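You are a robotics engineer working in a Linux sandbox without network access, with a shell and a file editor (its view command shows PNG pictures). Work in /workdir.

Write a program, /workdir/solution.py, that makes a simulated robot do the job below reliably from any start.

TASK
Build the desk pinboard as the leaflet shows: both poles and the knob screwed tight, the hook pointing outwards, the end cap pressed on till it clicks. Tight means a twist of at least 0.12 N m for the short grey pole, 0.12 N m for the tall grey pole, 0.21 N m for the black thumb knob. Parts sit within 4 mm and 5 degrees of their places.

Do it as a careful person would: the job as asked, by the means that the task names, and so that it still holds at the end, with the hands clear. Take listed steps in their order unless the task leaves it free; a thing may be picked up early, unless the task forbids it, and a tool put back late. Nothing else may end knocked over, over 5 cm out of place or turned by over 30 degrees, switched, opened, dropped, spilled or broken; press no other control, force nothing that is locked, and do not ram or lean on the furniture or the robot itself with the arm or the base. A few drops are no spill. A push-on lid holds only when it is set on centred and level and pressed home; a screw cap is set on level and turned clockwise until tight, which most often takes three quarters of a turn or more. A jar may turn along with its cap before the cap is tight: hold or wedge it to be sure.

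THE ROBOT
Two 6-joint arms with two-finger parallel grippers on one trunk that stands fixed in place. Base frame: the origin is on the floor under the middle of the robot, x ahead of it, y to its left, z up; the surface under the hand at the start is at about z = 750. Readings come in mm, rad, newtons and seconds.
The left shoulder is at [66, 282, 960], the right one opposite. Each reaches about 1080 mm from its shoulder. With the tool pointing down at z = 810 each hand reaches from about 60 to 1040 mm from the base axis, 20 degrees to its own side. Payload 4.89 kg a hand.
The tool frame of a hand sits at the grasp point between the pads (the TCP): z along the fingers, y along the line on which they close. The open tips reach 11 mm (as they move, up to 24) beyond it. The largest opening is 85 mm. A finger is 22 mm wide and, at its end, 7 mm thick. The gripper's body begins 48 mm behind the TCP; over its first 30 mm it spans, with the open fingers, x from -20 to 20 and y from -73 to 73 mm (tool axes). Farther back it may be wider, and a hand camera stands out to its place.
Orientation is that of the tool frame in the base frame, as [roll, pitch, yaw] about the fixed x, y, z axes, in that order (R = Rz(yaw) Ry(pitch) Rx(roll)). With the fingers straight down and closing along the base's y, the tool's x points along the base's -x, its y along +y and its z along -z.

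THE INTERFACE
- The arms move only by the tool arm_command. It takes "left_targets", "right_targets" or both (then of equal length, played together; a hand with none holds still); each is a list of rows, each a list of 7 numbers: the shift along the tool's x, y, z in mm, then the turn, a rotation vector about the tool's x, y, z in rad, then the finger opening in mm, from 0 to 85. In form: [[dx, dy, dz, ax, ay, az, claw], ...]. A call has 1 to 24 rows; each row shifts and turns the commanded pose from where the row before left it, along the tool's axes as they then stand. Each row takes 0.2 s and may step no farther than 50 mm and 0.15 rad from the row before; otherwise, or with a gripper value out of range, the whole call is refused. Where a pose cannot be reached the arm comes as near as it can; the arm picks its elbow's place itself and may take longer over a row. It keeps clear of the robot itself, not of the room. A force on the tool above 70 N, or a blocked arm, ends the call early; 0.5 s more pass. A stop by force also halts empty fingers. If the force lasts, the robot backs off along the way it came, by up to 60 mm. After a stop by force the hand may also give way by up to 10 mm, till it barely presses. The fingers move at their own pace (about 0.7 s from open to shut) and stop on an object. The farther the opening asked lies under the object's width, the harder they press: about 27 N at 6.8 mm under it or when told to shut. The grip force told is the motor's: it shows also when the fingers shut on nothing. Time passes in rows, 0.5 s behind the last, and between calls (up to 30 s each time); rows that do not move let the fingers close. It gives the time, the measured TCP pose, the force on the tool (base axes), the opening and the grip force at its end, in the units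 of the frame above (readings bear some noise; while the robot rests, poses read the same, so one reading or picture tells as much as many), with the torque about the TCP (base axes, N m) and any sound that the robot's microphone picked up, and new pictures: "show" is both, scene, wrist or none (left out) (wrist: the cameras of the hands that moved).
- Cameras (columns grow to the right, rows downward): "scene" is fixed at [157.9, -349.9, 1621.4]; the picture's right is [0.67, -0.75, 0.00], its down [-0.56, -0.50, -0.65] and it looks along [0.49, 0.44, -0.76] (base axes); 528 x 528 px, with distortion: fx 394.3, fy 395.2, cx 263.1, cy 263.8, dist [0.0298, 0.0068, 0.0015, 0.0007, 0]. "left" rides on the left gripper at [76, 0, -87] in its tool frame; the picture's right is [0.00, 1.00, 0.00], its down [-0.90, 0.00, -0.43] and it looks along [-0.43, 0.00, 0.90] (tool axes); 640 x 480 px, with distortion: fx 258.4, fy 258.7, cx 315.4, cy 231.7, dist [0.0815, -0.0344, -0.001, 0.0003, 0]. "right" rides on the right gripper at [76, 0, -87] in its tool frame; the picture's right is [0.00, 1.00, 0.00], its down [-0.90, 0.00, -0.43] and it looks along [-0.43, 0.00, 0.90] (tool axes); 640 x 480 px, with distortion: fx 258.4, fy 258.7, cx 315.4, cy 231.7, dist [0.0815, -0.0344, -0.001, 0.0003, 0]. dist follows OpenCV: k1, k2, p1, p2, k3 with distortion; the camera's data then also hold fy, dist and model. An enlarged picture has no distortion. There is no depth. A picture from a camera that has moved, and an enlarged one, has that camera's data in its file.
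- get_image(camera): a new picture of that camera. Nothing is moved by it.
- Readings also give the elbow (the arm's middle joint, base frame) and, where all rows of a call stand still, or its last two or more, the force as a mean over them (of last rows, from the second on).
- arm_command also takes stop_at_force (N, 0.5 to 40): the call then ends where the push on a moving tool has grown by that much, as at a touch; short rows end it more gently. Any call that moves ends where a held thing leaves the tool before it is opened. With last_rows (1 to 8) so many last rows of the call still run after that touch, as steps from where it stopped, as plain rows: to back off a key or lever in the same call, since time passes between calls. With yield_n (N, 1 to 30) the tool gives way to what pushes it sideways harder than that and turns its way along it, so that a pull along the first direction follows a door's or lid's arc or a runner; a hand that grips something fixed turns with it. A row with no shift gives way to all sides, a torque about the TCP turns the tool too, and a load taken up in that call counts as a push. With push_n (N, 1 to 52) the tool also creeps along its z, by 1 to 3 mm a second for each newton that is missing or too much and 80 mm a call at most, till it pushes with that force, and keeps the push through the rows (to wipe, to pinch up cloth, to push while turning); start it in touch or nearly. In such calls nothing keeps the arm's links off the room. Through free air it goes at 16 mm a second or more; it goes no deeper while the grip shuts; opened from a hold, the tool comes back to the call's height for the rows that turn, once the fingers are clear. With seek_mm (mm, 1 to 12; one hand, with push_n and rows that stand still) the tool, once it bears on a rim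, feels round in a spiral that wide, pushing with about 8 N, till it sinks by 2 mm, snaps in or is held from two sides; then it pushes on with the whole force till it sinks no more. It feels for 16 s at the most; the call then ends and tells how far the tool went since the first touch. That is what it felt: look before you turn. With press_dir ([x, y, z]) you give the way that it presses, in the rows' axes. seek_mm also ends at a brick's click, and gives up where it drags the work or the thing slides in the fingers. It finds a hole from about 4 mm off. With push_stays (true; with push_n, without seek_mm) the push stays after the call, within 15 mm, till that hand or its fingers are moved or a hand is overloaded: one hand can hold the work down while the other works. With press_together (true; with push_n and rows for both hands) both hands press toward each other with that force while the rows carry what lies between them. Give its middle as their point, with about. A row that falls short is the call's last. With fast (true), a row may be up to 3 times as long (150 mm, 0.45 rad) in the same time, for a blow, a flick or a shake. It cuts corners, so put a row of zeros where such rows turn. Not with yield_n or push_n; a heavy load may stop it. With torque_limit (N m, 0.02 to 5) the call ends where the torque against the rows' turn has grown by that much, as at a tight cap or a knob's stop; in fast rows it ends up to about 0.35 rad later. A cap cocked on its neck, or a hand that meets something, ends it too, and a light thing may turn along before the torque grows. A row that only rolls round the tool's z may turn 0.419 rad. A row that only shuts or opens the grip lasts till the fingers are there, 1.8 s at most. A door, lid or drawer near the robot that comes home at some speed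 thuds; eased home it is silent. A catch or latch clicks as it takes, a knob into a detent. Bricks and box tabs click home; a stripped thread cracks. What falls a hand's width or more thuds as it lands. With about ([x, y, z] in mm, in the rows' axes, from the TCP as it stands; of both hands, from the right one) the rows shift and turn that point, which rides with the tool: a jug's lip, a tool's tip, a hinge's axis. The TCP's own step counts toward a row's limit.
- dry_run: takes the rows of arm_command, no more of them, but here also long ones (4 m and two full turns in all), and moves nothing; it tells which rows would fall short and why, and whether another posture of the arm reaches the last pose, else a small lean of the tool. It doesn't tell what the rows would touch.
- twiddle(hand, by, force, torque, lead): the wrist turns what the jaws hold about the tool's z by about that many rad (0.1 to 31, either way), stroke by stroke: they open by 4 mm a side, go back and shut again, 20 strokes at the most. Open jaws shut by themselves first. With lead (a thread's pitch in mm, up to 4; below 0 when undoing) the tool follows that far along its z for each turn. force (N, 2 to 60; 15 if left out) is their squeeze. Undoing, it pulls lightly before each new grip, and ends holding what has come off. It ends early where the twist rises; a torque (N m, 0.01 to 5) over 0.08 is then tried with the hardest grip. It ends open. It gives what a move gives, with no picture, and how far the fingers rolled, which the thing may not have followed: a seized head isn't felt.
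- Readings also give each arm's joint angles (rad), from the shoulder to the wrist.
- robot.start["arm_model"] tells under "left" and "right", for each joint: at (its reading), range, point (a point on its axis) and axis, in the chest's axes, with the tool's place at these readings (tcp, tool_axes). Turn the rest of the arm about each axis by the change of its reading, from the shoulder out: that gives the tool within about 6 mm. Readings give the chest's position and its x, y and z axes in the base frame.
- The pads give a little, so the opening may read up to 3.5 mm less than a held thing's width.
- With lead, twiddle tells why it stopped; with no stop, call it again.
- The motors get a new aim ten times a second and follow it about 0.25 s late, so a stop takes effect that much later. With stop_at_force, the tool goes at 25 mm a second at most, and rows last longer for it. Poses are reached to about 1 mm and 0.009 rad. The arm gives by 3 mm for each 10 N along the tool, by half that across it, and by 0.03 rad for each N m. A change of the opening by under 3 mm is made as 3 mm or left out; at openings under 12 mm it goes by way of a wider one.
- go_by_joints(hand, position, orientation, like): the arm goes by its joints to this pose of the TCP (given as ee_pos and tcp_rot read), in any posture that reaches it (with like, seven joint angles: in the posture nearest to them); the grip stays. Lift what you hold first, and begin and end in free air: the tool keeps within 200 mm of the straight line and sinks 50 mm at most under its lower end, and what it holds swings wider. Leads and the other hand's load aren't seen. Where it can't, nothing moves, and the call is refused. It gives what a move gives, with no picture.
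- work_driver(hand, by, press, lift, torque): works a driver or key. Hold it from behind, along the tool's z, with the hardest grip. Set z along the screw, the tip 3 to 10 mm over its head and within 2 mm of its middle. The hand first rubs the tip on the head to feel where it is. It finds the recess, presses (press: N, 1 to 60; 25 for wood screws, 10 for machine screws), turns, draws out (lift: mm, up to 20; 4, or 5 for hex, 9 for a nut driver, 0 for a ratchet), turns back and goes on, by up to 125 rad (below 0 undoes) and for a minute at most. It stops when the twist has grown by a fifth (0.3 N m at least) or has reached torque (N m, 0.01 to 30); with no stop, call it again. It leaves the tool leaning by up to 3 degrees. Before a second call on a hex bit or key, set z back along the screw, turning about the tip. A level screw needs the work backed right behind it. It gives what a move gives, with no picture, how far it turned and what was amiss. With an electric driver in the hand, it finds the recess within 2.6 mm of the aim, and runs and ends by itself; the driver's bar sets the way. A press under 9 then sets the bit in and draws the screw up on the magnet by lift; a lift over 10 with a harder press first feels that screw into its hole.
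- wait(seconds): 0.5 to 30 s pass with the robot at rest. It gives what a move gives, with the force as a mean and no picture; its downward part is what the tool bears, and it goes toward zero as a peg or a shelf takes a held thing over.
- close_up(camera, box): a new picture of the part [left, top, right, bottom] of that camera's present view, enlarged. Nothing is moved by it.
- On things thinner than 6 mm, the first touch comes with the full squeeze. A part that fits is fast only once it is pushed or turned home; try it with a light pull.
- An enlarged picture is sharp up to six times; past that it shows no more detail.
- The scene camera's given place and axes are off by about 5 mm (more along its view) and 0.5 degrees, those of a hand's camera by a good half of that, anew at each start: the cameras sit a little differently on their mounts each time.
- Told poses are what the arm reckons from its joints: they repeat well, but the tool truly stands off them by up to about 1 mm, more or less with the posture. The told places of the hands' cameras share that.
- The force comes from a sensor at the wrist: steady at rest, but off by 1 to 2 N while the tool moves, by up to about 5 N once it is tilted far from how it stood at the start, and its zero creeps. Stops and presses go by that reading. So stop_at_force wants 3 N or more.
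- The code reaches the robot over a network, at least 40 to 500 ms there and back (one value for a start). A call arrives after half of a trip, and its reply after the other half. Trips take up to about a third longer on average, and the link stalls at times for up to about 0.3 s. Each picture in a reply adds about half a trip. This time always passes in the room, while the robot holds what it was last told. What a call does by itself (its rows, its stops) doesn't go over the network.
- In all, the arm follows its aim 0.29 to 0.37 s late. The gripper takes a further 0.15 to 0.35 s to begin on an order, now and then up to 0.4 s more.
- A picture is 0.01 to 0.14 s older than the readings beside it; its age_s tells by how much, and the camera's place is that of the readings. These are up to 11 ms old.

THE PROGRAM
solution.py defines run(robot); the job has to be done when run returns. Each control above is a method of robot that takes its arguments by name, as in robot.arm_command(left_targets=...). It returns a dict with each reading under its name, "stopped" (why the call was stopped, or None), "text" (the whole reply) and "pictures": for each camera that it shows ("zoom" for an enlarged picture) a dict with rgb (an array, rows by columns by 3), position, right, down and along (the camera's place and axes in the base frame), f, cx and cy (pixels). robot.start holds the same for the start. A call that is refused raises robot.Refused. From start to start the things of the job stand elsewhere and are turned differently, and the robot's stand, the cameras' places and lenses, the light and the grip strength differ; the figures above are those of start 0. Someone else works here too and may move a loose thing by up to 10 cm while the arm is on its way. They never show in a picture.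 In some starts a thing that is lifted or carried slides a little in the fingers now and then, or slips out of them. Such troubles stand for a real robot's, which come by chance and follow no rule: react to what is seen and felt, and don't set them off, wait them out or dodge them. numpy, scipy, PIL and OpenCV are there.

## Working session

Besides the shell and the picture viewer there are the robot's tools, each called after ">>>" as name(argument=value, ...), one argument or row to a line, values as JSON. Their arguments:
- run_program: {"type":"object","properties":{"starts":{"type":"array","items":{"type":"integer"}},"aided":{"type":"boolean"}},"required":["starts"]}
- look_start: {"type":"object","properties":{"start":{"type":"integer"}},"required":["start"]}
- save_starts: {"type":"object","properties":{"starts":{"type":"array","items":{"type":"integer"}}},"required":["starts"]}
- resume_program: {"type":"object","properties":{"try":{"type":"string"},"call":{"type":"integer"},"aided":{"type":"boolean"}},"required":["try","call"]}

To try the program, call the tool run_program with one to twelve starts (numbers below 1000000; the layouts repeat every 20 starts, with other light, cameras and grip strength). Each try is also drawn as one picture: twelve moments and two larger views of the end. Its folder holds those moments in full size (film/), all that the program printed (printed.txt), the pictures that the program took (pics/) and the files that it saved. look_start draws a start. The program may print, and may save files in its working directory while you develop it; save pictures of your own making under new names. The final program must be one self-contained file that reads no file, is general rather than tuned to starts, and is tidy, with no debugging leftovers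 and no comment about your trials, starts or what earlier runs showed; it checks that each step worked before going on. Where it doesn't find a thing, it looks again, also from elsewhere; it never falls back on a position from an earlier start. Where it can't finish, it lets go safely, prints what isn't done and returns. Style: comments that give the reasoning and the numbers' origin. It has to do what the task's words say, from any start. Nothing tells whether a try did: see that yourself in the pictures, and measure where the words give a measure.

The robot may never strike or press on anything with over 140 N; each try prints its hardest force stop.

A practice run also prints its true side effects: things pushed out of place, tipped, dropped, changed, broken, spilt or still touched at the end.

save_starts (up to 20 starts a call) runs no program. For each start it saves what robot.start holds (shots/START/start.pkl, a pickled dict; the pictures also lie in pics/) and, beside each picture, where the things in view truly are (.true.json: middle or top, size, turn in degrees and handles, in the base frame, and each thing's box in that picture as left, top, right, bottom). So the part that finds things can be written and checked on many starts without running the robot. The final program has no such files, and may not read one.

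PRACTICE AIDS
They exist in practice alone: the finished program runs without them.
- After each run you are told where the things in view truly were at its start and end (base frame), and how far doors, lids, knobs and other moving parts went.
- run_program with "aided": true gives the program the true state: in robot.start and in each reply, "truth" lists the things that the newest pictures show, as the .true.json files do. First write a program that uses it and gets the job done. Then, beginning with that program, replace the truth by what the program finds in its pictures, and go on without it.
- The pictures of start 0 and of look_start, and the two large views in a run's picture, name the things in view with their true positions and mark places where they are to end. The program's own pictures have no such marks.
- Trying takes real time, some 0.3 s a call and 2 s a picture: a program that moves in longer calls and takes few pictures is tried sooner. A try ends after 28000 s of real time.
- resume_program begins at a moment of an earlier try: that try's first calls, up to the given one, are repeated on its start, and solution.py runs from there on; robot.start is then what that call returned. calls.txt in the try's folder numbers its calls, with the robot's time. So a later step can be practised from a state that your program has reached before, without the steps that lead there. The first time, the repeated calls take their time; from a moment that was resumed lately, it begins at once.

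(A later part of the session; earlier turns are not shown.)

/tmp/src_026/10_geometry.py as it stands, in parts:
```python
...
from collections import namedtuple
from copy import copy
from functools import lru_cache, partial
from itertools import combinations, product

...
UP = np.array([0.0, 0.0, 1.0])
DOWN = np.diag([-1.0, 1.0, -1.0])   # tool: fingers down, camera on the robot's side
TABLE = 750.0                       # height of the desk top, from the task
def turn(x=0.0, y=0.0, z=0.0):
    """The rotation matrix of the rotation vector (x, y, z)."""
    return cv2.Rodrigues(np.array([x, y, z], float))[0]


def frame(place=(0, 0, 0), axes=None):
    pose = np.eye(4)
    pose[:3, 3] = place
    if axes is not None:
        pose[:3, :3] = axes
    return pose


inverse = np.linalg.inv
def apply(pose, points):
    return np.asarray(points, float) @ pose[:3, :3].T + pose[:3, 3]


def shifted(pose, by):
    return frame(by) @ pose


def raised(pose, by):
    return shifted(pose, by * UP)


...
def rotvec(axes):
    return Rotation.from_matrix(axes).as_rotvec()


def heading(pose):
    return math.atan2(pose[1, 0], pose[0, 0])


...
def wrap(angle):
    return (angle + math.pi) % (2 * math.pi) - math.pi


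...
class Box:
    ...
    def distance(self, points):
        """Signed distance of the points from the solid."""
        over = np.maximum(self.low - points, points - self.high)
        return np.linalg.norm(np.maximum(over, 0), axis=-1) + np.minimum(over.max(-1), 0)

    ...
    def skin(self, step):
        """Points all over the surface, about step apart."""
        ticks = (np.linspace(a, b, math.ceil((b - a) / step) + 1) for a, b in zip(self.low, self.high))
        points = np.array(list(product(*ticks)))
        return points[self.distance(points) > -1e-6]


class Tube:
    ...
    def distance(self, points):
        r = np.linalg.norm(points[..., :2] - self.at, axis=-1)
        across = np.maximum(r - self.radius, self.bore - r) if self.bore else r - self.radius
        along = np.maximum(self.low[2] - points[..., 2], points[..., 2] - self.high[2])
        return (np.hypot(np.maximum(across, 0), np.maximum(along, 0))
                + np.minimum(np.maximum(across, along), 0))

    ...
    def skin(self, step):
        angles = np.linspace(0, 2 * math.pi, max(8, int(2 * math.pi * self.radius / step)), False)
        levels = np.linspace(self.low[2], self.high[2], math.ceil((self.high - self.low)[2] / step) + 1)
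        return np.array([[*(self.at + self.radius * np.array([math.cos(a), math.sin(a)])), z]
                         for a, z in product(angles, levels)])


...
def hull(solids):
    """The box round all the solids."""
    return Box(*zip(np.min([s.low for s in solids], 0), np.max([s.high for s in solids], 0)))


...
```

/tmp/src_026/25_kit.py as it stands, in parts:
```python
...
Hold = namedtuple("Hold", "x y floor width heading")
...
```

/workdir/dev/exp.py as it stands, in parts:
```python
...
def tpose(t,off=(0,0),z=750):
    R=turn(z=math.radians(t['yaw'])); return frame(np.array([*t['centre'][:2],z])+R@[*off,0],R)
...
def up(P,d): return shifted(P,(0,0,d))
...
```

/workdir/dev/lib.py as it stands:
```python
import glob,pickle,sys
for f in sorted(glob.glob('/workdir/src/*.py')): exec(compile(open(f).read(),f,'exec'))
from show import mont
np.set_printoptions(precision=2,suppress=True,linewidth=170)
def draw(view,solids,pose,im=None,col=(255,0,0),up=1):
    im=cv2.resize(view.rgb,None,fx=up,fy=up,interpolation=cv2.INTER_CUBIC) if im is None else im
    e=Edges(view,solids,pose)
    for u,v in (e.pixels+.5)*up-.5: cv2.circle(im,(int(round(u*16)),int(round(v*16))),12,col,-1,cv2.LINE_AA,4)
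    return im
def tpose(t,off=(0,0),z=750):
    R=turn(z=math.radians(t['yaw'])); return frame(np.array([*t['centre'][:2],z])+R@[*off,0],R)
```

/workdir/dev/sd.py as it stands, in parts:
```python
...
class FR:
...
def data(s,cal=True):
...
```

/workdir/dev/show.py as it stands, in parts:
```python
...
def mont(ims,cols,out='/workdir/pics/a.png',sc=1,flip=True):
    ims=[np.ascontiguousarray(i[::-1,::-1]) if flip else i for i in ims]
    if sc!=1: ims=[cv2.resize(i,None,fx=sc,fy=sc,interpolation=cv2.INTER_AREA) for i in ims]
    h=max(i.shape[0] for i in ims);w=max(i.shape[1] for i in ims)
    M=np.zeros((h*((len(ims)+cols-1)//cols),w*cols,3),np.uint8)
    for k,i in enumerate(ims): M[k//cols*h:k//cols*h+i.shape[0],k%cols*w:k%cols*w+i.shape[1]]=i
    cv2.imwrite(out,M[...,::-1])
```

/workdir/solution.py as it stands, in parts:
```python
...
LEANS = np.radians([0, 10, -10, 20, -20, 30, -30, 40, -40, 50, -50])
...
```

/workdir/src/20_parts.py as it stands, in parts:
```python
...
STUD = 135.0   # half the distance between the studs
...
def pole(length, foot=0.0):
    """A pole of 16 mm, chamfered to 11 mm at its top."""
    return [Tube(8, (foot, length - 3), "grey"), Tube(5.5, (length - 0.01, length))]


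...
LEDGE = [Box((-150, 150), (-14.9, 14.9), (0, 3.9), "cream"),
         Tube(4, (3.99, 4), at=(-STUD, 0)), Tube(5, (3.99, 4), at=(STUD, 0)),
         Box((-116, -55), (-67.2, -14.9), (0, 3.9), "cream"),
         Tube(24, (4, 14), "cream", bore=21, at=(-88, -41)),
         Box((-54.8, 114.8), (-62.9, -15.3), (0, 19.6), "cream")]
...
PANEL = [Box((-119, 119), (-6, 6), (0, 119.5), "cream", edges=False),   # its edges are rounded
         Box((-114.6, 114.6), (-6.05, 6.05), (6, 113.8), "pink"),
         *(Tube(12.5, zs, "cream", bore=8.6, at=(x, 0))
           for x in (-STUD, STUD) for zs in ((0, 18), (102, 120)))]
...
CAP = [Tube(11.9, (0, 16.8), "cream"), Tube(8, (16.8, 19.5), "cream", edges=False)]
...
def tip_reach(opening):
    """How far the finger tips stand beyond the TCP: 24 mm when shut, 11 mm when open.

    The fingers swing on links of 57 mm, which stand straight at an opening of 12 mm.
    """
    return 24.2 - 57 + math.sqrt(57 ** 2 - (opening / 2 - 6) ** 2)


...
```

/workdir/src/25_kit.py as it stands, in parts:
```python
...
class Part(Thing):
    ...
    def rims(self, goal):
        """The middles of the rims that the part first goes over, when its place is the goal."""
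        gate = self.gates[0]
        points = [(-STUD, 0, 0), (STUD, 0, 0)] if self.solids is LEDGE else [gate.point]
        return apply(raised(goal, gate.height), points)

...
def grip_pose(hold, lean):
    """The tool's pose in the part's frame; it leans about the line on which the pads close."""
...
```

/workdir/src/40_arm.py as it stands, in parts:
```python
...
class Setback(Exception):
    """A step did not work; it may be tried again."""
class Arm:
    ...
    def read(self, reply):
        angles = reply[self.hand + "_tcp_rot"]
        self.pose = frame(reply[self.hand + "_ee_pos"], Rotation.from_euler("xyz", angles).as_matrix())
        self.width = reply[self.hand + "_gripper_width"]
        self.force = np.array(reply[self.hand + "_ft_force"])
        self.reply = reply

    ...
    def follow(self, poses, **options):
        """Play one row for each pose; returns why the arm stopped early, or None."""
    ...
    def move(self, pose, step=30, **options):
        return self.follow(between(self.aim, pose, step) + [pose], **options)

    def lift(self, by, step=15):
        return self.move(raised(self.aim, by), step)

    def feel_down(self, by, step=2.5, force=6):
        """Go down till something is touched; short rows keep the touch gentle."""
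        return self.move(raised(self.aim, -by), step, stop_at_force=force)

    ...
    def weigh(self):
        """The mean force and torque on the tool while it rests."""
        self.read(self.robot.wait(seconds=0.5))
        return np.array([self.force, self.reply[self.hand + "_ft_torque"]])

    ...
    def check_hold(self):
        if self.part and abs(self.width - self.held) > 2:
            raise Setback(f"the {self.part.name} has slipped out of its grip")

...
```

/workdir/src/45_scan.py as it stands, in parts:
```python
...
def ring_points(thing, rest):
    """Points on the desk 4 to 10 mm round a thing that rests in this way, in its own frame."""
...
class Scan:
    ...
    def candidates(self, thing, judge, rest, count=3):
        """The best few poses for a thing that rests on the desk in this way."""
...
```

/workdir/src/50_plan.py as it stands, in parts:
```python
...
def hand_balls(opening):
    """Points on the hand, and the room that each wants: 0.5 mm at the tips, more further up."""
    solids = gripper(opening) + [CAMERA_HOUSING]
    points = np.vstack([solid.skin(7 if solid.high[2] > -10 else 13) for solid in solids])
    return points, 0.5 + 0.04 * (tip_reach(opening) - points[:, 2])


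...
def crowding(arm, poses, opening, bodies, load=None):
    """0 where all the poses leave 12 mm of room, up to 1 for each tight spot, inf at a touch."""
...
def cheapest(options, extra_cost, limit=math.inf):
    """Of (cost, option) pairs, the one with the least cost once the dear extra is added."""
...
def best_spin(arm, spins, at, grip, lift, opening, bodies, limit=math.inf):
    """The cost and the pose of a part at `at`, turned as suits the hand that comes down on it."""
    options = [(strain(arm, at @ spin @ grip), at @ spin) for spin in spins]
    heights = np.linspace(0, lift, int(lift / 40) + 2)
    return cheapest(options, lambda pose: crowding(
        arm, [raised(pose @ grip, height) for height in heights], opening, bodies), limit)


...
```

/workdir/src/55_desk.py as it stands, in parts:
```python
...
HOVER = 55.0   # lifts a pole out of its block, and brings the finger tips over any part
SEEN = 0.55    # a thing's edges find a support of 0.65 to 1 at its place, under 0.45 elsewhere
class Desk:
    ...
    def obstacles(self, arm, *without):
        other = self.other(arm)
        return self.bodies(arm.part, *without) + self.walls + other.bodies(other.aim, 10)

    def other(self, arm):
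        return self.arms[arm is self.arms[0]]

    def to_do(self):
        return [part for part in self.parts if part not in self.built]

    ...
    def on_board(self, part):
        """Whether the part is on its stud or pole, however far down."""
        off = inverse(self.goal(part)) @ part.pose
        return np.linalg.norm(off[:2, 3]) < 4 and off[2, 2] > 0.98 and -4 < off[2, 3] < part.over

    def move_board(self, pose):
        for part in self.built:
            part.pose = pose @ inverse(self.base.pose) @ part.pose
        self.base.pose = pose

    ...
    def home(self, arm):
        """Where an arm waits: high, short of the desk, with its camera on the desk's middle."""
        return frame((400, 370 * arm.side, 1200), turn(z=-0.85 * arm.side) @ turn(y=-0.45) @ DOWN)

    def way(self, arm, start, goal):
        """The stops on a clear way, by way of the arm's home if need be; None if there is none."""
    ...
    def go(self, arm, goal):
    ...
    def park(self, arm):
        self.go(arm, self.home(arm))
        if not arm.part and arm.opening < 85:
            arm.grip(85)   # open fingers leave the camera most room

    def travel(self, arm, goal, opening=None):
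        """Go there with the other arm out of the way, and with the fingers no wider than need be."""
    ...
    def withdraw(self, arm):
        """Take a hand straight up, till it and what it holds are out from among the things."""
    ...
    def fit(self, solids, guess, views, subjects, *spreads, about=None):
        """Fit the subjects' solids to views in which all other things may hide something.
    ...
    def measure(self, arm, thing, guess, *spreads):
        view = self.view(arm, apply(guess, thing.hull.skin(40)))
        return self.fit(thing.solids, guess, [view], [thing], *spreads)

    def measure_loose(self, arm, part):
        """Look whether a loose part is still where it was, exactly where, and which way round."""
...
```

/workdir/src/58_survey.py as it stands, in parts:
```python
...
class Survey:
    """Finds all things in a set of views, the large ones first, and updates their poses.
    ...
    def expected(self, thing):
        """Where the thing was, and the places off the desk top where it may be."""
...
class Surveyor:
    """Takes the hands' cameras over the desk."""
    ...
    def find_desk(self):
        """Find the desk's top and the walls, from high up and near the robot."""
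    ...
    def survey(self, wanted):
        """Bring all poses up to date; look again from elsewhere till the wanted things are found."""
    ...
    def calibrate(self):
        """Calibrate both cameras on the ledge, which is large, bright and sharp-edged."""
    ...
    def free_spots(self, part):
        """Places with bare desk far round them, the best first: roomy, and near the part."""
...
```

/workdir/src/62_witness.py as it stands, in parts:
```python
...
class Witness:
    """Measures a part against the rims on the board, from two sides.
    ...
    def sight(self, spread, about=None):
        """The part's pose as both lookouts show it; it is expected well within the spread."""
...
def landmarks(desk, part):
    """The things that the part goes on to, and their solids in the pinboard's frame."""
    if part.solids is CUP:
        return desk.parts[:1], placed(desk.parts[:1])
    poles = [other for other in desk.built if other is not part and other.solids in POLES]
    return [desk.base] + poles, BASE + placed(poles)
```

```bash
cd /workdir && cat > src/65_fork.py <<'EOF'


# ======================================================================================
# The panel takes both hands
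# ======================================================================================

class Fork:
    """Lowers the panel on to the poles without squeezing it.

    A grip squashes the felt panel, rings and all, and then they don't go over the poles.
    So the other hand's open fingers carry it from below, like a fork, while the hand that
    brought it only keeps it upright. Its own weight takes it down, so nothing can be forced.
    """

    LOWEST = 38.0   # the fork stays over the ledge's tray

    def __init__(self, desk, guide, panel, goal):
        self.desk, self.guide, self.arm, self.panel, self.goal = desk, guide, desk.other(guide), panel, goal
        self.shift = np.zeros(3)                   # of both hands, in the pinboard's frame
        self.height = panel.gates[0].height - 1    # of the panel over its place
        self.top = None                            # the guide's pose, if the panel were at its place

    def pose(self, height):
        """The fork under the panel at this height. It comes from the robot's side, and tips
        as it sinks, to keep its camera off the desk."""
        ahead = self.goal[:3, 1] * np.sign(self.goal[0, 1])
        pitch = np.interp(height, (40, 75, 150), (0.7, 0.45, 0.1))
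        axes = turn(z=math.atan2(ahead[1], ahead[0])) @ turn(y=pitch - math.pi / 2) @ DOWN
        # The panel's near edge lies on the fingers' sides, 15 mm from their tips.
        edge = apply(self.goal, (-6, 0, height)) - 5 * ahead
        return frame(edge - axes @ [-11, 0, tip_reach(85) - 15], axes)

    def cost(self, grip):
        """How tight the fork's way is, with the guide in this grip."""
        bodies = self.desk.bodies(self.panel) + self.desk.walls
        return max(crowding(self.arm, [self.pose(height), self.pose(height) @ frame((0, 0, -60))], 85,
                            bodies + self.guide.bodies(raised(self.goal @ grip, height), 10))
                   for height in np.linspace(self.height, self.LOWEST, 7))

    def ride(self, height, step=3.0, wiggle=0.0):
        """Take both hands to this height. The wiggle goes to and fro, since a circling
        one would walk the panel round the first pole."""
        beats = [(1, 0), (1, 0), (-1, 0), (-1, 0), (0, 0), (0, 1), (0, 1), (0, -1), (0, -1), (0, 0)]
        heights = np.linspace(self.height, height, math.ceil(abs(height - self.height) / step) + 2)[1:]
        shifts = [self.shift + [*(wiggle * np.array(beats[k % 10])), 0] for k in range(len(heights) - 1)]
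        rows = [(self.goal[:3, :3] @ shift, h) for shift, h in zip(shifts + [self.shift], heights)]
        for first in range(0, len(rows), 24):
            chunk = rows[first:first + 24]
            reply = self.desk.robot.arm_command(
                **self.guide.rows([shifted(self.top, shift + h * UP) for shift, h in chunk]),
                **self.arm.rows([shifted(self.pose(h), shift) for shift, h in chunk]), stop_at_force=15)
            for arm in (self.guide, self.arm):
                arm.read(reply)
                if reply["stopped"]:
                    arm.aim = arm.pose
            self.height = (self.guide.aim - self.top)[2, 3]
            if reply["stopped"]:
                raise Setback("a hand met something while lowering the panel")

    def rings(self, spread):
        """Where the fork's camera sees the two lower rings, from where they should be."""
        desk, guess = self.desk, raised(self.goal, self.height)
        view = desk.view(self.arm, apply(guess, self.panel.hull.skin(40)))
        self.panel.pose = guess
        marks, solids = landmarks(desk, self.panel)
        board = desk.fit(solids, desk.base.pose, [view], marks, (3, 3, 2, 0, 0, 0.004), about=guess)
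        view.pose = desk.base.pose @ inverse(board.pose) @ view.pose
        found = desk.fit(PANEL, guess, [view], [self.panel], spread, about=guess @ frame((STUD, 0, 0)))
        rings = np.array([(STUD, 0, 0), (-STUD, 0, 0)])
        return apply(inverse(guess) @ found.pose, rings) - rings, found.support

    def pass_gate(self, gate):
        """Take one of the four rings over its pole's end, and look whether the panel has followed."""
        first, second = self.panel.gates[:2]
        for wiggle in (0.5, 1.0, 1.5, 2.0, 2.5):
            self.ride(min(gate.height + 4, first.height - 1 + 5 * (wiggle > 0.5)))
            # On one pole alone the panel can swing. Shifting its middle swings the far ring twice as much.
            for _ in range(3 if gate is second else 0):
                (_, off), support = self.rings((0.6, 0.6, 2, 0.02, 0.01, 0.05))
                if support < SEEN or abs(off[1]) < 1:
                    break
                self.shift[1] -= np.clip(0.55 * off[1], -3, 3)
                self.ride(self.height)
            self.ride(max(gate.height - 10, self.LOWEST), 0.5, wiggle)
            off, support = self.rings((1, 1, 9, 0.01, 0.05, 0.01))
            if support > SEEN and off[:, 2].max() < 3.5:
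                return
        raise Setback("a ring of the panel does not go over its pole")

    def leave(self):
        self.arm.move(self.arm.aim @ frame((0, 0, -60)), 5)
        self.arm.touching = False

    def lower(self):
        guide, arm, start = self.guide, self.arm, self.height
        guide.feel_down(guide.height(self.goal) - start - 2.5)
        guide.check_hold()
        under = raised(self.pose(start), -12)
        self.desk.go(arm, under @ frame((0, 0, -45)))
        arm.touching = True
        arm.move(under, 10)
        arm.move(self.pose(start), 3)
        guide.grip(12.5)
        guide.part, self.top = None, raised(guide.aim, -start)
        try:
            for gate in self.panel.gates:
                self.pass_gate(gate)
        except Setback:   # hand the panel back to the guide, for a new start
            with suppress(Setback):
                self.ride(start + 3)
            guide.grip(0)
            guide.part = self.panel
            self.leave()
            raise
        # For the rest of the way a touch of the pads (about 1.5 N) takes over.
        guide.grip(16)
        guide.grip(11.2)
        self.leave()
        guide.feel_down(self.height + 3)
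        guide.grip(24)
        self.panel.pose = self.goal
EOF
cat > src/70_build.py <<'EOF'


# ======================================================================================
# The job
# ======================================================================================

# The holes have 0.6 to 1 mm of play. Where two tries at the measured place fail, the
# next ones go round it.
PECKS = [(0, 0)] * 2 + [(radius * math.cos(2.4 * k), radius * math.sin(2.4 * k))
                        for k, radius in enumerate(np.linspace(0.6, 1.6, 6))]

Choice = namedtuple("Choice", "arm width grip pose")


def wide(width):
    """The opening with which the fingers come down round a part."""
    return min(width + 22, 85)


class Job(Desk):
    def __init__(self, robot):
        super().__init__(robot)
        self.surveyor = Surveyor(self)
        self.taken_from = None

    # ---- taking a part ----

    def choose(self, part, goal):
        """The arm, the grip and the part's turn that suit both ends of its way; None if none does."""
        choices = {}
        bodies = {arm: self.obstacles(arm, part) for arm in self.arms}

        def cost(option):
            arm, width, grip = option
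            points = apply(grip, hand_balls(round(width) + 4)[0])
            if min(solid.distance(points).min() for solid in part.solids) < 0.5:
                return math.inf
            take, pose = best_spin(arm, part.spins, part.pose, grip, HOVER, wide(width), bodies[arm])
            if pose is None:
                return math.inf
            put, end = best_spin(arm, part.fits, goal, grip, part.over, width + 12, bodies[arm])
            if end is not None and part.solids is PANEL:
                put += min(Fork(self, arm, part, end).cost(grip), 5)
            choices[id(option)] = Choice(arm, width, grip, pose)
            return take + put

        options = [(price, (arm, width, grip)) for price, width, grip in part.grips() for arm in self.arms]
        return choices.get(id(cheapest(options, cost)[1]))

    def take(self, part, goal):
        """Grip a part so that it can be brought to the goal, and lift it."""
        for _ in range(4):
            choice = self.choose(part, goal)
            if choice is None:
                raise Setback(f"no grip on the {part.name} is in reach and clear of the room")
            arm, width, grip, part.pose = choice
            self.travel(arm, raised(part.pose @ grip, HOVER), wide(width))
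            self.measure_loose(arm, part)
            if np.linalg.norm((part.pose - choice.pose)[:3] * [30, 30, 30, 1]) < 7:
                break
        else:
            raise Setback(f"the {part.name} does not stay where it was seen")
        self.close_round(arm, part.pose @ grip, width, part)
        # Closing has drawn the part to the middle between the pads.
        arm.part, arm.in_hand, arm.held = part, inverse(arm.pose) @ part.pose, arm.width
        arm.in_hand[1, 3] = inverse(grip)[1, 3]
        self.taken_from = part.pose
        if self.on_board(part):
            self.withdraw(arm)
        else:
            arm.lift(HOVER, 12)
        arm.check_hold()
        return arm

    def close_round(self, arm, pose, width, part):
        """Feel the way down to this pose and shut the fingers, which have to stop at this width."""
        arm.move(raised(pose, HOVER - 10))
        if arm.feel_down(HOVER - 10, 5):
            if (arm.aim - pose)[2, 3] > 3:
                raise Setback(f"the fingers met something on their way to the {part.name}")
            arm.lift(1)
        arm.grip(0)
        if abs(arm.width - width) > 4:
            arm.grip(wide(width))
            raise Setback(f"the fingers did not close on the {part.name}")

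    def bring(self, arm, goal, height):
        """Carry the held part over the goal; returns the goal, turned as suits the arm."""
        part, grip = arm.part, inverse(arm.in_hand)
        _, goal = best_spin(arm, part.fits, goal, grip, height, arm.width + 12, self.obstacles(arm))
        if goal is None:
            raise Setback(f"the {part.name} cannot be brought there as it is held")
        self.travel(arm, raised(goal @ grip, height))
        return goal

    def let_go(self, arm):
        arm.check_hold()
        arm.part.pose, arm.part = arm.pose @ arm.in_hand, None
        arm.grip(arm.width + 12)

    def put_down(self, arm, spot):
        self.bring(arm, spot, HOVER)
        arm.feel_down(HOVER + 3)
        self.let_go(arm)
        self.withdraw(arm)
        self.park(arm)

    # ---- keeping later parts within reach ----

    def hemmed_in(self):
        """The parts that could not be fitted when their turn comes, with the earlier ones in the way."""
        poses, result = [part.pose for part in self.parts], []
        for part in self.to_do():
            if self.choose(part, self.goal(part)) is None:
                result.append(part)
            part.pose = self.goal(part)
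        for part, pose in zip(self.parts, poses):
            part.pose = pose
        return result

    def make_room(self):
        """Move such parts to open ground while that can still be done."""
        hemmed_in = self.hemmed_in()
        for part in hemmed_in:
            here = part.pose
            for spot in islice(self.surveyor.free_spots(part), 5):
                part.pose = spot
                helps = set(self.hemmed_in()) <= set(hemmed_in) - {part}
                part.pose = here
                if helps and self.choose(part, spot):
                    self.put_down(self.take(part, spot), spot)
                    break

    # ---- putting a part on ----

    def put_on(self, arm):
        """Bring the held part down on its place as far as it goes by itself, and let go."""
        part = arm.part
        goal = self.bring(arm, self.goal(part), part.over)
        witness = Witness(self, self.other(arm), part, part.rims(goal), arm.bodies(goal @ inverse(arm.in_hand), 10))
        for peck in PECKS:
            self.line_up(arm, shifted(goal, (*peck, 0)), witness)
            arm.touching = True
            if part.solids is PANEL:
                return Fork(self, arm, part, goal).lower()
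            free = arm.weigh()
            if self.pass_rim(arm, goal, free):
                return self.lower(arm, goal, free)
            arm.lift(part.over - arm.height(goal), 5)
            arm.check_hold()
        raise Setback(f"the {part.name} does not find its way over the rim")

    def line_up(self, arm, goal, witness):
        """Bring the held part's hole over its rim, and the part square to its place.

        The arm rounds its turns to 0.009 rad, which is 1.7 mm at the tall pole's foot. So
        the last correction is a mere shift, taken from pictures made after the last turn.
        """
        part = arm.part
        askew = np.clip(1.5 / (part.hull.high - part.hull.low).max(), 0.007, 0.02)
        for last in (False, False, False, True):
            # A part that slides does so along the pads, or turns between them.
            seen = witness.sight((10, 4, 12, 0.02, 0.12, 0 if part.round else 0.03), arm.pose)
            arm.in_hand = inverse(arm.pose) @ seen
            if last or np.linalg.norm(rotvec(seen[:3, :3].T @ goal[:3, :3])[:3 - part.round]) < askew:
                break
            arm.move(raised(goal, part.over) @ inverse(arm.in_hand), 5)
            arm.check_hold()
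        miss = apply(goal, part.gates[0].point) - apply(seen, part.gates[0].point)
        arm.move(frame(arm.pose[:3, 3] + miss * [1, 1, 0], arm.aim[:3, :3]), 5)
        arm.check_hold()

    def pass_rim(self, arm, goal, free):
        """Feel the way past the rim in small steps; False if the part lands on it."""
        height = arm.part.gates[0].height
        if arm.feel_down(arm.height(goal) - height):
            return False
        while arm.height(goal) > height - 4:
            arm.follow([raised(arm.aim, -1.5)])
            force, torque = arm.weigh() - free
            if force[2] > 3 or np.linalg.norm(torque[:2]) > 0.25:
                return False
        return True

    def lower(self, arm, goal, free):
        """Go on down to the seat. Where the part rubs, give way: 0.15 mm to the newton."""
        while arm.feel_down(arm.height(goal) + 2) and arm.height(goal) > arm.part.proud + 1.5:
            arm.check_hold()
            before = arm.height(goal)
            arm.lift(2)
            arm.move(shifted(arm.aim, 0.15 * (arm.weigh() - free)[0] * [1, 1, 0]))
            if arm.feel_down(4, 2) and arm.height(goal) > before - 0.7:
                break
        self.let_go(arm)

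    # ---- making it fast ----

    def come_over(self, part, grips, opening):
        """Bring the hand that gets there best over a part on the board; returns it and its pose on the part."""
        for arm in self.arms:
            self.withdraw(arm)
        at, options = raised(self.goal(part), part.proud / 2), []
        for arm, (price, grip) in product(self.arms, grips):
            cost, pose = best_spin(arm, part.spins, at, grip, HOVER, opening, self.obstacles(arm, part))
            if pose is not None:
                options.append((price + cost, arm, pose, grip))
        if not options:
            raise Setback(f"no hand gets down on the {part.name}")
        _, arm, pose, grip = min(options, key=lambda option: option[0])
        self.travel(arm, raised(pose @ grip, HOVER), opening)
        return arm, pose, grip

    def regrip(self, part):
        """Grip a pole or the knob on its stud, along the stud's axis."""
        hold = part.holds[0]
        arm, pose, grip = self.come_over(part, [(0, grip_pose(hold, 0))], wide(hold.width))
        found = self.measure(arm, part, pose, (3, 3, 3, 0.05, 0.05, 0))
        if found.support < 0.45:
            raise Setback(f"the {part.name} is not on its stud")
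        self.close_round(arm, shifted(pose, (found.pose - pose)[:3, 3]) @ grip, hold.width, part)
        return arm

    def screw(self, arm, part):
        """Turn the part till it takes half as much again as the task asks for, twice in a row."""
        tight = 0
        for _ in range(8):
            reply = self.robot.twiddle(hand=arm.hand, by=31, force=15, torque=1.5 * part.twist, lead=1)
            arm.read(reply)
            arm.aim, arm.opening = arm.pose, arm.width
            stopped = reply["stopped"] or ""
            tight = tight + 1 if "rose to the torque" in stopped or "turns too hard" in stopped else 0
            if tight == 2 or stopped and not tight:
                break
        arm.grip(part.holds[0].width + 14)
        if tight < 2:
            raise Setback(f"the {part.name} does not come tight")

    def fingertips_on(self, part):
        """Touch the middle of a part's top with shut fingers."""
        hold = Hold(0, 0, part.hull.high[2], 0, 0)
        grips = [(2 * abs(lean), grip_pose(hold._replace(heading=side), lean))
                 for lean in LEANS[:7] for side in ((0,) if part.round else (math.pi / 2, 0))]
        arm, _, _ = self.come_over(part, grips, 0)
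        arm.touching = True
        arm.lift(20 - HOVER)
        if not arm.feel_down(26 + part.proud, 2):
            raise Setback(f"the {part.name} is not felt at its place")
        return arm

    def click(self, part):
        """Press the cap harder and harder till it is heard to snap home."""
        arm = self.fingertips_on(part)
        for push in (20, 35, 50):
            arm.follow([arm.aim] * 10, push_n=push, press_dir=[*map(float, -arm.aim[2, :3])])
            if "heard:" in arm.reply["text"]:
                break
        arm.lift(10, 5)

    def inspect(self, part):
        """Measure the part on the board. The task allows 4 mm and 5 degrees; what is screwed or
        pressed home has to be down to within 2 mm. A doubt is checked by the other camera."""
        for arm in self.arms:
            self.withdraw(arm)
        goal = self.goal(part)
        for arm in sorted(self.arms, key=lambda arm: -arm.side * goal[1, 3]):
            self.park(self.other(arm))
            self.park(arm)
            part.pose = goal
            with suppress(Setback):
                witness = Witness(self, arm, part, part.rims(raised(goal, 5 - part.gates[0].height)))
                part.pose = witness.sight((4, 4, 15, 0.06, 0.06, 0 if part.round else 0.15))
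                off = inverse(goal) @ part.pose
                if (np.linalg.norm(off[:3, 3]) < 3 and off[2, 3] < (2 if part.proud else 3)
                        and np.linalg.norm(rotvec(off[:3, :3])) < math.radians(4.5)):
                    return arm
        raise Setback(f"the {part.name} does not sit at its place")

    def fit_on(self, part):
        """Do what is left to do for this part."""
        arm = next((arm for arm in self.arms if arm.part), None)
        if arm is None and self.loose(part):
            arm = self.take(part, self.goal(part))
        coaxial = False
        if arm:
            self.put_on(arm)
            coaxial = (arm.in_hand[2, 2] < -0.9997 and np.linalg.norm(arm.in_hand[:2, 3]) < 2
                       and abs(arm.held - part.holds[0].width) < 4)
        if part.twist:
            self.screw(arm if coaxial else self.regrip(part), part)
        elif part.solids is CAP:
            self.click(part)
        elif part.solids is PANEL:   # friction may have kept it from sinking all the way
            self.fingertips_on(part)
        witness = self.inspect(part)
        self.built.append(part)
        # Screwing may turn the whole board a little.
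        marks, solids = landmarks(self, part)
        view = self.view(witness, apply(self.base.pose, hull(solids).skin(40)))
        board = self.fit(solids, self.base.pose, [view], marks, (3, 3, 0, 0, 0, 0.01))
        if board.support > SEEN:
            self.move_board(board.pose)
        self.park(witness)

    def loose(self, part):
        """Whether the part has to be taken: it is not on the board, or hangs too high to be made fast."""
        if not self.on_board(part):
            return True
        height = (part.pose - self.goal(part))[2, 3]
        return height > part.proud + 3 and part.solids is not PANEL or not part.round and abs(
            math.sin(heading(part.pose) - heading(self.base.pose))) > 0.07

    # ---- when a step fails ----

    def recover(self):
        """Bring both hands out and home, and find out how things stand now."""
        for arm in self.arms:
            arm.weigh()
            arm.aim = arm.pose
            if arm.part and abs(arm.width - arm.held) > 2:
                self.find_in_hand(arm)
            elif not arm.part and arm.width > arm.opening + 1:
                arm.grip(arm.width + 12)
            self.withdraw(arm)
        if self.top is None:
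            return
        held = [arm.part for arm in self.arms]
        self.surveyor.survey([self.base] + [part for part in self.to_do()[:1] if part not in held])

    def find_in_hand(self, arm):
        """The fingers have closed further: the part is gone, or they have caught it higher up."""
        part = arm.part
        part.astray = True
        if arm.width > 3:
            pose = arm.pose @ arm.in_hand
            view = self.view(arm, apply(raised(pose, -20), part.hull.skin(40)))
            found = max((self.fit(part.solids, raised(pose, -drop), [view], [part], (6, 3, 6, 0.05, 0.15, 0),
                                  about=arm.pose) for drop in range(0, 51, 10)), key=lambda found: found.support)
            if found.support > 0.45:
                arm.in_hand, arm.held = inverse(arm.pose) @ found.pose, arm.width
                return
            arm.feel_down(arm.aim[2, 3] - TABLE - 30)
            arm.grip(arm.width + 12)
        arm.part = part.pose = None

    def persist(self, step, *arguments):
        """Try a step till it works, with a look at how things stand after each setback."""
        for attempt in range(6):
            try:
                if attempt:
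                    self.recover()
                return step(*arguments)
            except (Setback, self.robot.Refused) as trouble:
                print(f"Setback: {trouble}")
        raise Setback("it failed six times")

    def prepare(self):
        if self.top is None:
            self.surveyor.find_desk()
        self.surveyor.calibrate()
        self.surveyor.survey([self.base] + self.parts)

    def build(self):
        self.persist(self.prepare)
        for part in self.parts:
            if part.solids in (LEDGE, PANEL):
                self.persist(self.make_room)
            self.persist(self.fit_on, part)

    def finish(self):
        """Put back what a hand still holds, and take both hands clear."""
        for arm in self.arms:
            with suppress(Setback, self.robot.Refused):
                self.withdraw(arm)
                if arm.part:
                    self.put_down(arm, self.taken_from)
            with suppress(Setback, self.robot.Refused):
                if arm.part:
                    arm.feel_down(arm.aim[2, 3] - TABLE)
                    self.let_go(arm)
                    self.withdraw(arm)
                self.park(arm)


def run(robot):
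    job = Job(robot)
    try:
        job.build()
        print("The pinboard is built.")
    except Setback as trouble:
        print(f"Giving up, as {trouble}. Not done: " + ", ".join(part.name for part in job.to_do()))
    finally:
        job.finish()
EOF
sed -i 's/^from copy import copy/from contextlib import suppress\nfrom copy import copy/; s/^from itertools import combinations, product/from itertools import combinations, islice, product/' src/10_geometry.py
cat > dev/t10.py <<'EOF'
# offline survey test
from sd import *
import time
NAMES={'base':('pinboard base',(0,23.3),750),'ledge':('pen ledge',(0,26),750),'short pole':('short grey pole',(0,0),756),'tall pole':('tall grey pole',(0,0),756),'panel':('pink felt panel',(0,0),756),
'spacer':('purple spacer',(0,0),750),'hook':('headset hook',(23.3,0),750),'end cap':('cream end cap',(0,0),750),'shelf':('small maple shelf',(0,0),750),'knob':('black thumb knob',(0,0),750),'cup':('teal pen cup',(0,0),750),
'pole block':('pole block',(0,0),750),'wiper':('board wiper',(0,0),750),'cards':('yellow card pack',(0,0),750)}
L=[]
_r=Survey.refine
def refine(s,t,g,u):
    f=_r(s,t,g,u); L.append((t.name,f)); return f
Survey.refine=refine
def world(s,cal=True):
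    F,V,T=data(s,cal); w=T['board wiper']['centre']; job=Job(FR(s))
    job.top=Box((w[0]-112,w[0]+360),(-950,w[1]+1060),(750,750)); return job,V,T
if __name__=='__main__':
  for s in map(int,sys.argv[2:]):
    job,V,T=world(s,sys.argv[1]=='c'); t0=time.time(); L.clear(); w=T['board wiper']['centre']
    S=Survey(job,V); o=[]
    for t in job.things:
        if t is job.rest: continue
        if t not in S.found: o.append(t.name+' MISSING'); continue
        fs=[f for n,f in L if n==('board' if t is job.base else t.name)]
        same=[f.support for f in fs if np.linalg.norm((f.pose-t.pose)[:3]*[10,10,10,1])<6]; rest=[f.support for f in fs if np.linalg.norm((f.pose-t.pose)[:3]*[10,10,10,1])>=6]
        if t.name in NAMES and NAMES[t.name][0] in T:
            n,off,z=NAMES[t.name]; P=tpose(T[n],off,z); sp=len(t.spins)
            e=f"{np.linalg.norm((P-t.pose)[:3,3]):.0f}"+('' if sp>2 else f"/{math.degrees(wrap(sp*(heading(t.pose)-heading(P)))/sp):.0f}")
        else: e=f'({t.pose[0,3]-w[0]:.0f},{t.pose[1,3]-w[1]:.0f})'
        o.append(f"{t.name[:5]} {e} {100*max(same):.0f}"+(f":{100*max(rest):.0f}" if rest and t.name!='leaflet' else ''))
    print(s,'|'.join(o),f'{time.time()-t0:.0f}s',flush=True)
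EOF
cd dev && (OMP_NUM_THREADS=1 python3 t10.py c 0 1 2 3 4 5 6 7 8 9 > /tmp/a.txt 2>&1 & OMP_NUM_THREADS=1 python3 t10.py c 30 31 32 33 34 35 36 37 38 > /tmp/b.txt 2>&1; wait; cat /tmp/a.txt /tmp/b.txt)
```

```text
0 base 1/0 82:64|ledge 1/-0 91:30|short 0 73|tall  1 71:32|panel 1/-0 79:29|space 1 81|hook 1/-2 67:34|end c 1 78:30|shelf 1 88|knob 2 92|cup 1 79|pole  1/0 83|leaflet MISSING|leaflet MISSING|wiper 1/1 92:92|cards 1/2 80:13 12s
1 base 2/0 90:76|ledge 2/-0 86:29|short 1 77|tall  5 66:66|panel MISSING|space 1 75|hook 2/0 75:37|end c 2 79:37|shelf 2 89:15|knob 2 81|cup 1 75|pole  3/-1 79:35|leaflet MISSING|leaflet MISSING|wiper 3/0 86:86|cards 3/-0 80:12 12s
2 base 1/0 82:70|ledge MISSING|short 1 62|tall  0 77:27|panel 1/-0 86:86|spacer MISSING|hook 1/0 81|end c 1 76:28|shelf 0 88|knob 1 95|cup 2 75:22|pole  1/-0 84:84|leaflet MISSING|leaflet MISSING|wiper 1/0 84|cards 1/1 86:9 13s
3 base 0/-0 86:65|ledge 0/-0 91:32|short 0 72|tall  0 66:35|panel 1/-0 82:82|space 1 72|hook 2/-0 73:35|end c 1 84|shelf 1 87|knob 1 93|cup 1 86|pole  0/-0 83:29|leafl (232,426) 62|leaflet MISSING|wiper 1/1 88:89|cards 1/-2 83:20 12s
4 base 2/0 73:55|ledge 1/0 84:43|short 1 69:38|tall pole MISSING|panel 1/0 84:84|space 1 74|hook 1/1 80:41|end c 1 80:43|shelf 1 84|knob 2 88|cup 2 75:27|pole  1/0 79:33|leafl (220,432) 73|leaflet MISSING|wiper 1/0 87:86|cards (139,1) 85:13 13s
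5 base 1/0 74:61|ledge 0/-1 78:53|short 2 75|tall  1 70:35|panel 1/-0 76:27|space 1 66|hook 1/-0 67:40|end c 3 83:32|shelf 1 94|knob 3 90|cup 1 90|pole  2/-1 84:30|leaflet MISSING|leaflet MISSING|wiper 3/0 93:93|cards 3/0 84:17 12s
6 base 2/0 76:58|ledge 1/1 74:41|short 2 70|tall  2 57:21|panel 1/-0 77:25|space 2 74|hook 2/-1 59:34|end c 1 79:37|shelf 1 82|knob 2 90|cup 1 68:22|pole  2/1 71:26|leafl (232,427) 68|leaflet MISSING|wiper 2/1 92|cards 3/-1 76:21 12s
7 base 1/-0 75:59|ledge 1/0 91:32|short 1 76|tall  2 65:31|panel 1/0 78|space 1 73|hook 1/-1 69:40|end c 1 77|shelf 0 88|knob 2 89|cup 1 78|pole  1/-0 79:26|leafl (205,437) 71|leaflet MISSING|wiper 1/1 87:88|cards (139,-1) 77:20 14s
8 base 2/1 83:62|ledge 1/-0 89:36|short 1 76|tall  1 74:41|panel 1/-0 79:28|space 1 70|hook 1/1 72:49|end c 1 83:39|shelf 1 95|knob 1 91|cup 1 66:24|pole  2/0 89:89|leafl (230,424) 66|leaflet MISSING|wiper 1/0 90:90|cards (138,-0) 81:14 12s
9 base 2/0 90:71|ledge 1/-0 93:34|short 1 77|tall  1 63:29|panel 1/0 83:83|space 1 76|hook 1/-0 73:46|end c 1 99|shelf 1 91|knob 0 84|cup 1 82|pole  1/0 83:30|leaflet MISSING|leaflet MISSING|wiper 1/0 90:91|cards 1/-1 83:23 12s
30 base 1/0 89:68|ledge 0/0 81:43|short 1 74|tall  0 68:33|panel 1/0 83:31|space 0 84|hook 0/-0 79|end c 0 83:37|shelf 0 91|knob 0 92|cup 1 95:8|pole  0/1 77:25|leafl (219,433) 59|leaflet MISSING|wiper 1/0 84:84|cards 1/-0 90 22s
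31 base 2/-0 82:60|ledge 2/-0 89:53|short 0 72|tall  0 64:35|panel 2/-0 77:77|space 1 88|hook 2/-1 67:41|end cap MISSING|shelf 3 90|knob 1 80|cup 3 76|pole  1/-0 82:23|leafl (207,347) 60|leaflet MISSING|wiper 1/-0 80:80|cards 1/-0 91 23s
32 base 3/0 82:64|ledge 2/0 87:61|short 1 75|tall  2 70:34|panel 1/-0 79:79|space 2 83|hook 1/-1 72:40|end c 1 74:39|shelf 2 87|knob 2 86|cup 2 83|pole  2/-0 82|leafl (231,349) 71|leaflet MISSING|wiper 2/-0 84:84|cards 2/-0 91 23s
33 base 2/0 86:65|ledge 2/-0 88:25|short 1 79|tall  1 69:36|panel 0/0 82:33|space 1 89|hook 0/-1 75:34|end c 1 78:38|shelf 1 84|knob 2 90|cup 1 83|pole  1/0 75:24|leafl (209,467) 65|leaflet MISSING|wiper 1/0 83:83|cards 1/-0 88 23s
34 base 1/0 85:66|ledge 1/-0 91:57|short 1 80|tall  1 69:41|panel 1/0 81:81|space 0 86|hook 1/-1 73|end c 1 85|shelf 0 93|knob 1 87|cup 1 90|pole  1/1 76:23|leafl (212,407) 60|leaflet MISSING|wiper 1/-0 80:79|cards 2/-0 93 22s
35 base 3/-0 77:60|ledge 2/-0 86:27|short 1 68|tall  1 59:32|panel 2/-0 82:30|space 1 88|hook 1/-1 80|end c 1 84:39|shelf 2 86|knob 1 87|cup 2 75|pole  2/-0 79:25|leafl (219,344) 68|leaflet MISSING|wiper 1/0 76:76|cards 1/0 87 22s
36 base 2/-0 82:63|ledge 1/0 85:50|short 1 69|tall  0 63:28|panel 1/-0 77:31|space 1 86|hook 1/0 76|end c 1 93|shelf 0 89|knob 1 88|cup 1 85|pole  1/0 75:23|leaflet MISSING|leaflet MISSING|wiper 1/0 77:77|cards 0/-0 91 23s
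37 base 1/0 77:59|ledge 1/0 80:26|short 2 68|tall  2 62:29|panel 1/-0 84:30|space 2 73|hook 1/0 69:37|end c 1 68:32|shelf 2 86|knob 1 90|cup 1 92|pole  2/0 75:23|leafl (228,400) 61|leaflet MISSING|wiper 2/0 79:79|cards 2/-0 85:15 23s
38 base 1/0 69:54|ledge 1/0 68:46|short 1 59|tall  1 62:30|panel 2/-0 79:79|space 1 70|hook 2/0 83|end c 1 74:28|shelf 2 89|knob 1 82|cup 2 86|pole  1/0 64:26|leafl (232,424) 61|leaflet MISSING|wiper 1/0 79:79|cards 1/-0 88:17 24s
```

```bash
cd /workdir/dev && cat > t11.py <<'EOF'
from t10 import *
_f=Survey.find
WANT=sys.argv[2].split(',')
def find(s,t,u):
    if t.name in WANT:
        judge=s.scan.judge(t); col=lambda P:judge(P[None],ring_points(t,raised(P,-750)))[0]
        G=s.expected(t)+[p for r in t.rests for p in s.scan.candidates(t,judge,r)]
        if t.name in NAMES and NAMES[t.name][0] in T: n,o,z=NAMES[t.name]; G.append(tpose(T[n],o,z))
        if t.name=='leaflet': G+=[tpose(T[n],(0,-66))@t.rests[0] for n in T if 'leaflet' in n]
        for g in G:
            f=_r(s,t,g,u); print('  ',t.name,g[:3,3].round(),round(math.degrees(heading(g))),f'col {col(g):.2f} -> ',f.pose[:3,3].round(),round(math.degrees(heading(f.pose))),f'{f.support:.2f} n{f.count} col {col(f.pose):.2f}')
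            last[t.name]=(f.pose,t.solids)
    return _f(s,t,u)
from t10 import _r
Survey.find=find; last={}
s=int(sys.argv[1]); job,V,T=world(s); S=Survey(job,V)
ims=[]
for v in V:
    im=v.rgb.copy()
    for P,So in [t.body for t in S.found]: im=draw(v,So,P,im,(0,255,0))
    for P,So in last.values(): im=draw(v,So,P,im)
    ims.append(im)
mont(ims,4,sc=.75)
EOF
for a in "1 panel,tall pole" "2 ledge,spacer" "4 tall pole" "31 end cap" "36 leaflet"; do echo $a; python3 t11.py "${a%% *}" "${a#* }"; done; cat show.py
```

```text
1 panel,tall pole
   panel [696. 107. 756.] 90 col 0.24 ->  [695. 116. 756.] 90 0.38 n781 col 0.24
   panel [468. 143. 756.] -90 col 0.23 ->  [468. 138. 756.] -89 0.32 n299 col 0.22
   panel [468. 189. 756.] -90 col 0.22 ->  [467. 179. 756.] -89 0.33 n295 col 0.20
   panel [557. 499. 756.] -95 col 0.21 ->  [556. 500. 756.] -95 0.74 n284 col 0.20
   tall pole [ 536. -261.  756.] 109 col 0.15 ->  [ 535. -259.  756.] 109 0.66 n135 col 0.10
   tall pole [ 515. -201.  756.] 109 col 0.12 ->  [ 517. -206.  756.] 109 0.66 n138 col 0.08
   tall pole [ 539. -261.  756.] -70 col 0.15 ->  [ 535. -262.  756.] -70 0.60 n136 col 0.13
2 ledge,spacer
   ledge [735.  33. 750.] -89 col 0.49 ->  [738.  48. 750.] -91 0.18 n1076 col 0.47
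   ledge [736.  10. 750.] -90 col 0.48 ->  [737.   7. 750.] -91 0.24 n1077 col 0.46
   ledge [705.   9. 750.] 64 col 0.43 ->  [709.   7. 750.] 63 0.17 n1208 col 0.42
   ledge [434.  71. 750.] -90 col 0.41 ->  [434.  70. 750.] -90 0.84 n394 col 0.41
   spacer [ 718. -380.  750.] -5 col 0.33 ->  [ 720. -380.  750.] -5 0.43 n81 col 0.31
   spacer [ 489. -167.  750.] 5 col 0.09 ->  [ 496. -176.  750.] 5 0.44 n49 col 0.05
   spacer [ 718. -380.  750.] -4 col 0.33 ->  [ 720. -381.  750.] -4 0.42 n81 col 0.32
   spacer [ 721. -380.  750.] -80 col 0.29 ->  [ 722. -381.  750.] -80 0.38 n81 col 0.26
4 tall pole
   tall pole [ 788. -104.  756.] -75 col 0.18 ->  [ 788. -103.  756.] -75 0.42 n212 col 0.18
   tall pole [ 805. -166.  756.] -75 col 0.28 ->  [ 806. -165.  756.] -75 0.53 n259 col 0.30
   tall pole [ 806. -166.  756.] -75 col 0.30 ->  [ 806. -165.  756.] -75 0.54 n259 col 0.30
31 end cap
   end cap [ 800. -511.  750.] -4 col 0.62 ->  [ 804. -501.  750.] -4 0.29 n84 col 0.54
   end cap [ 801. -568.  750.] 2 col 0.52 ->  [ 802. -569.  750.] 2 0.37 n42 col 0.52
   end cap [ 802. -604.  750.] 0 col 0.54 ->  [ 804. -599.  750.] 0 0.42 n42 col 0.47
   end cap [ 575. -327.  750.] -76 col 0.44 ->  [ 574. -327.  750.] -76 0.77 n71 col 0.47
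36 leaflet
   leaflet [881.  47. 750.] -90 col 0.52 ->  [878.  52. 750.] -95 0.31 n1134 col 0.43
   leaflet [893.  67. 750.] -73 col 0.49 ->  [896.  50. 750.] -72 0.24 n1248 col 0.44
   leaflet [633. 140. 750.] -93 col 0.47 ->  [632. 136. 750.] -95 0.18 n1967 col 0.47
   leaflet [838.  43. 750.] -89 col 0.50 ->  [837.  42. 750.] -89 0.63 n1373 col 0.48
   leaflet [881.  47. 750.] -90 col 0.52 ->  [878.  52. 750.] -95 0.31 n1134 col 0.43
   leaflet [893.  67. 750.] -73 col 0.49 ->  [896.  50. 750.] -72 0.24 n1248 col 0.44
   leaflet [633. 140. 750.] -93 col 0.47 ->  [632. 136. 750.] -95 0.18 n1967 col 0.47
   leaflet [838.  43. 750.] -89 col 0.50 ->  [837.  42. 750.] -89 0.63 n1373 col 0.48
import numpy as np,cv2
def mont(ims,cols,out='/workdir/pics/a.png',sc=1,flip=True):
    ims=[np.ascontiguousarray(i[::-1,::-1]) if flip else i for i in ims]
    if sc!=1: ims=[cv2.resize(i,None,fx=sc,fy=sc,interpolation=cv2.INTER_AREA) for i in ims]
    h=max(i.shape[0] for i in ims);w=max(i.shape[1] for i in ims)
    M=np.zeros((h*((len(ims)+cols-1)//cols),w*cols,3),np.uint8)
    for k,i in enumerate(ims): M[k//cols*h:k//cols*h+i.shape[0],k%cols*w:k%cols*w+i.shape[1]]=i
    cv2.imwrite(out,M[...,::-1])
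```

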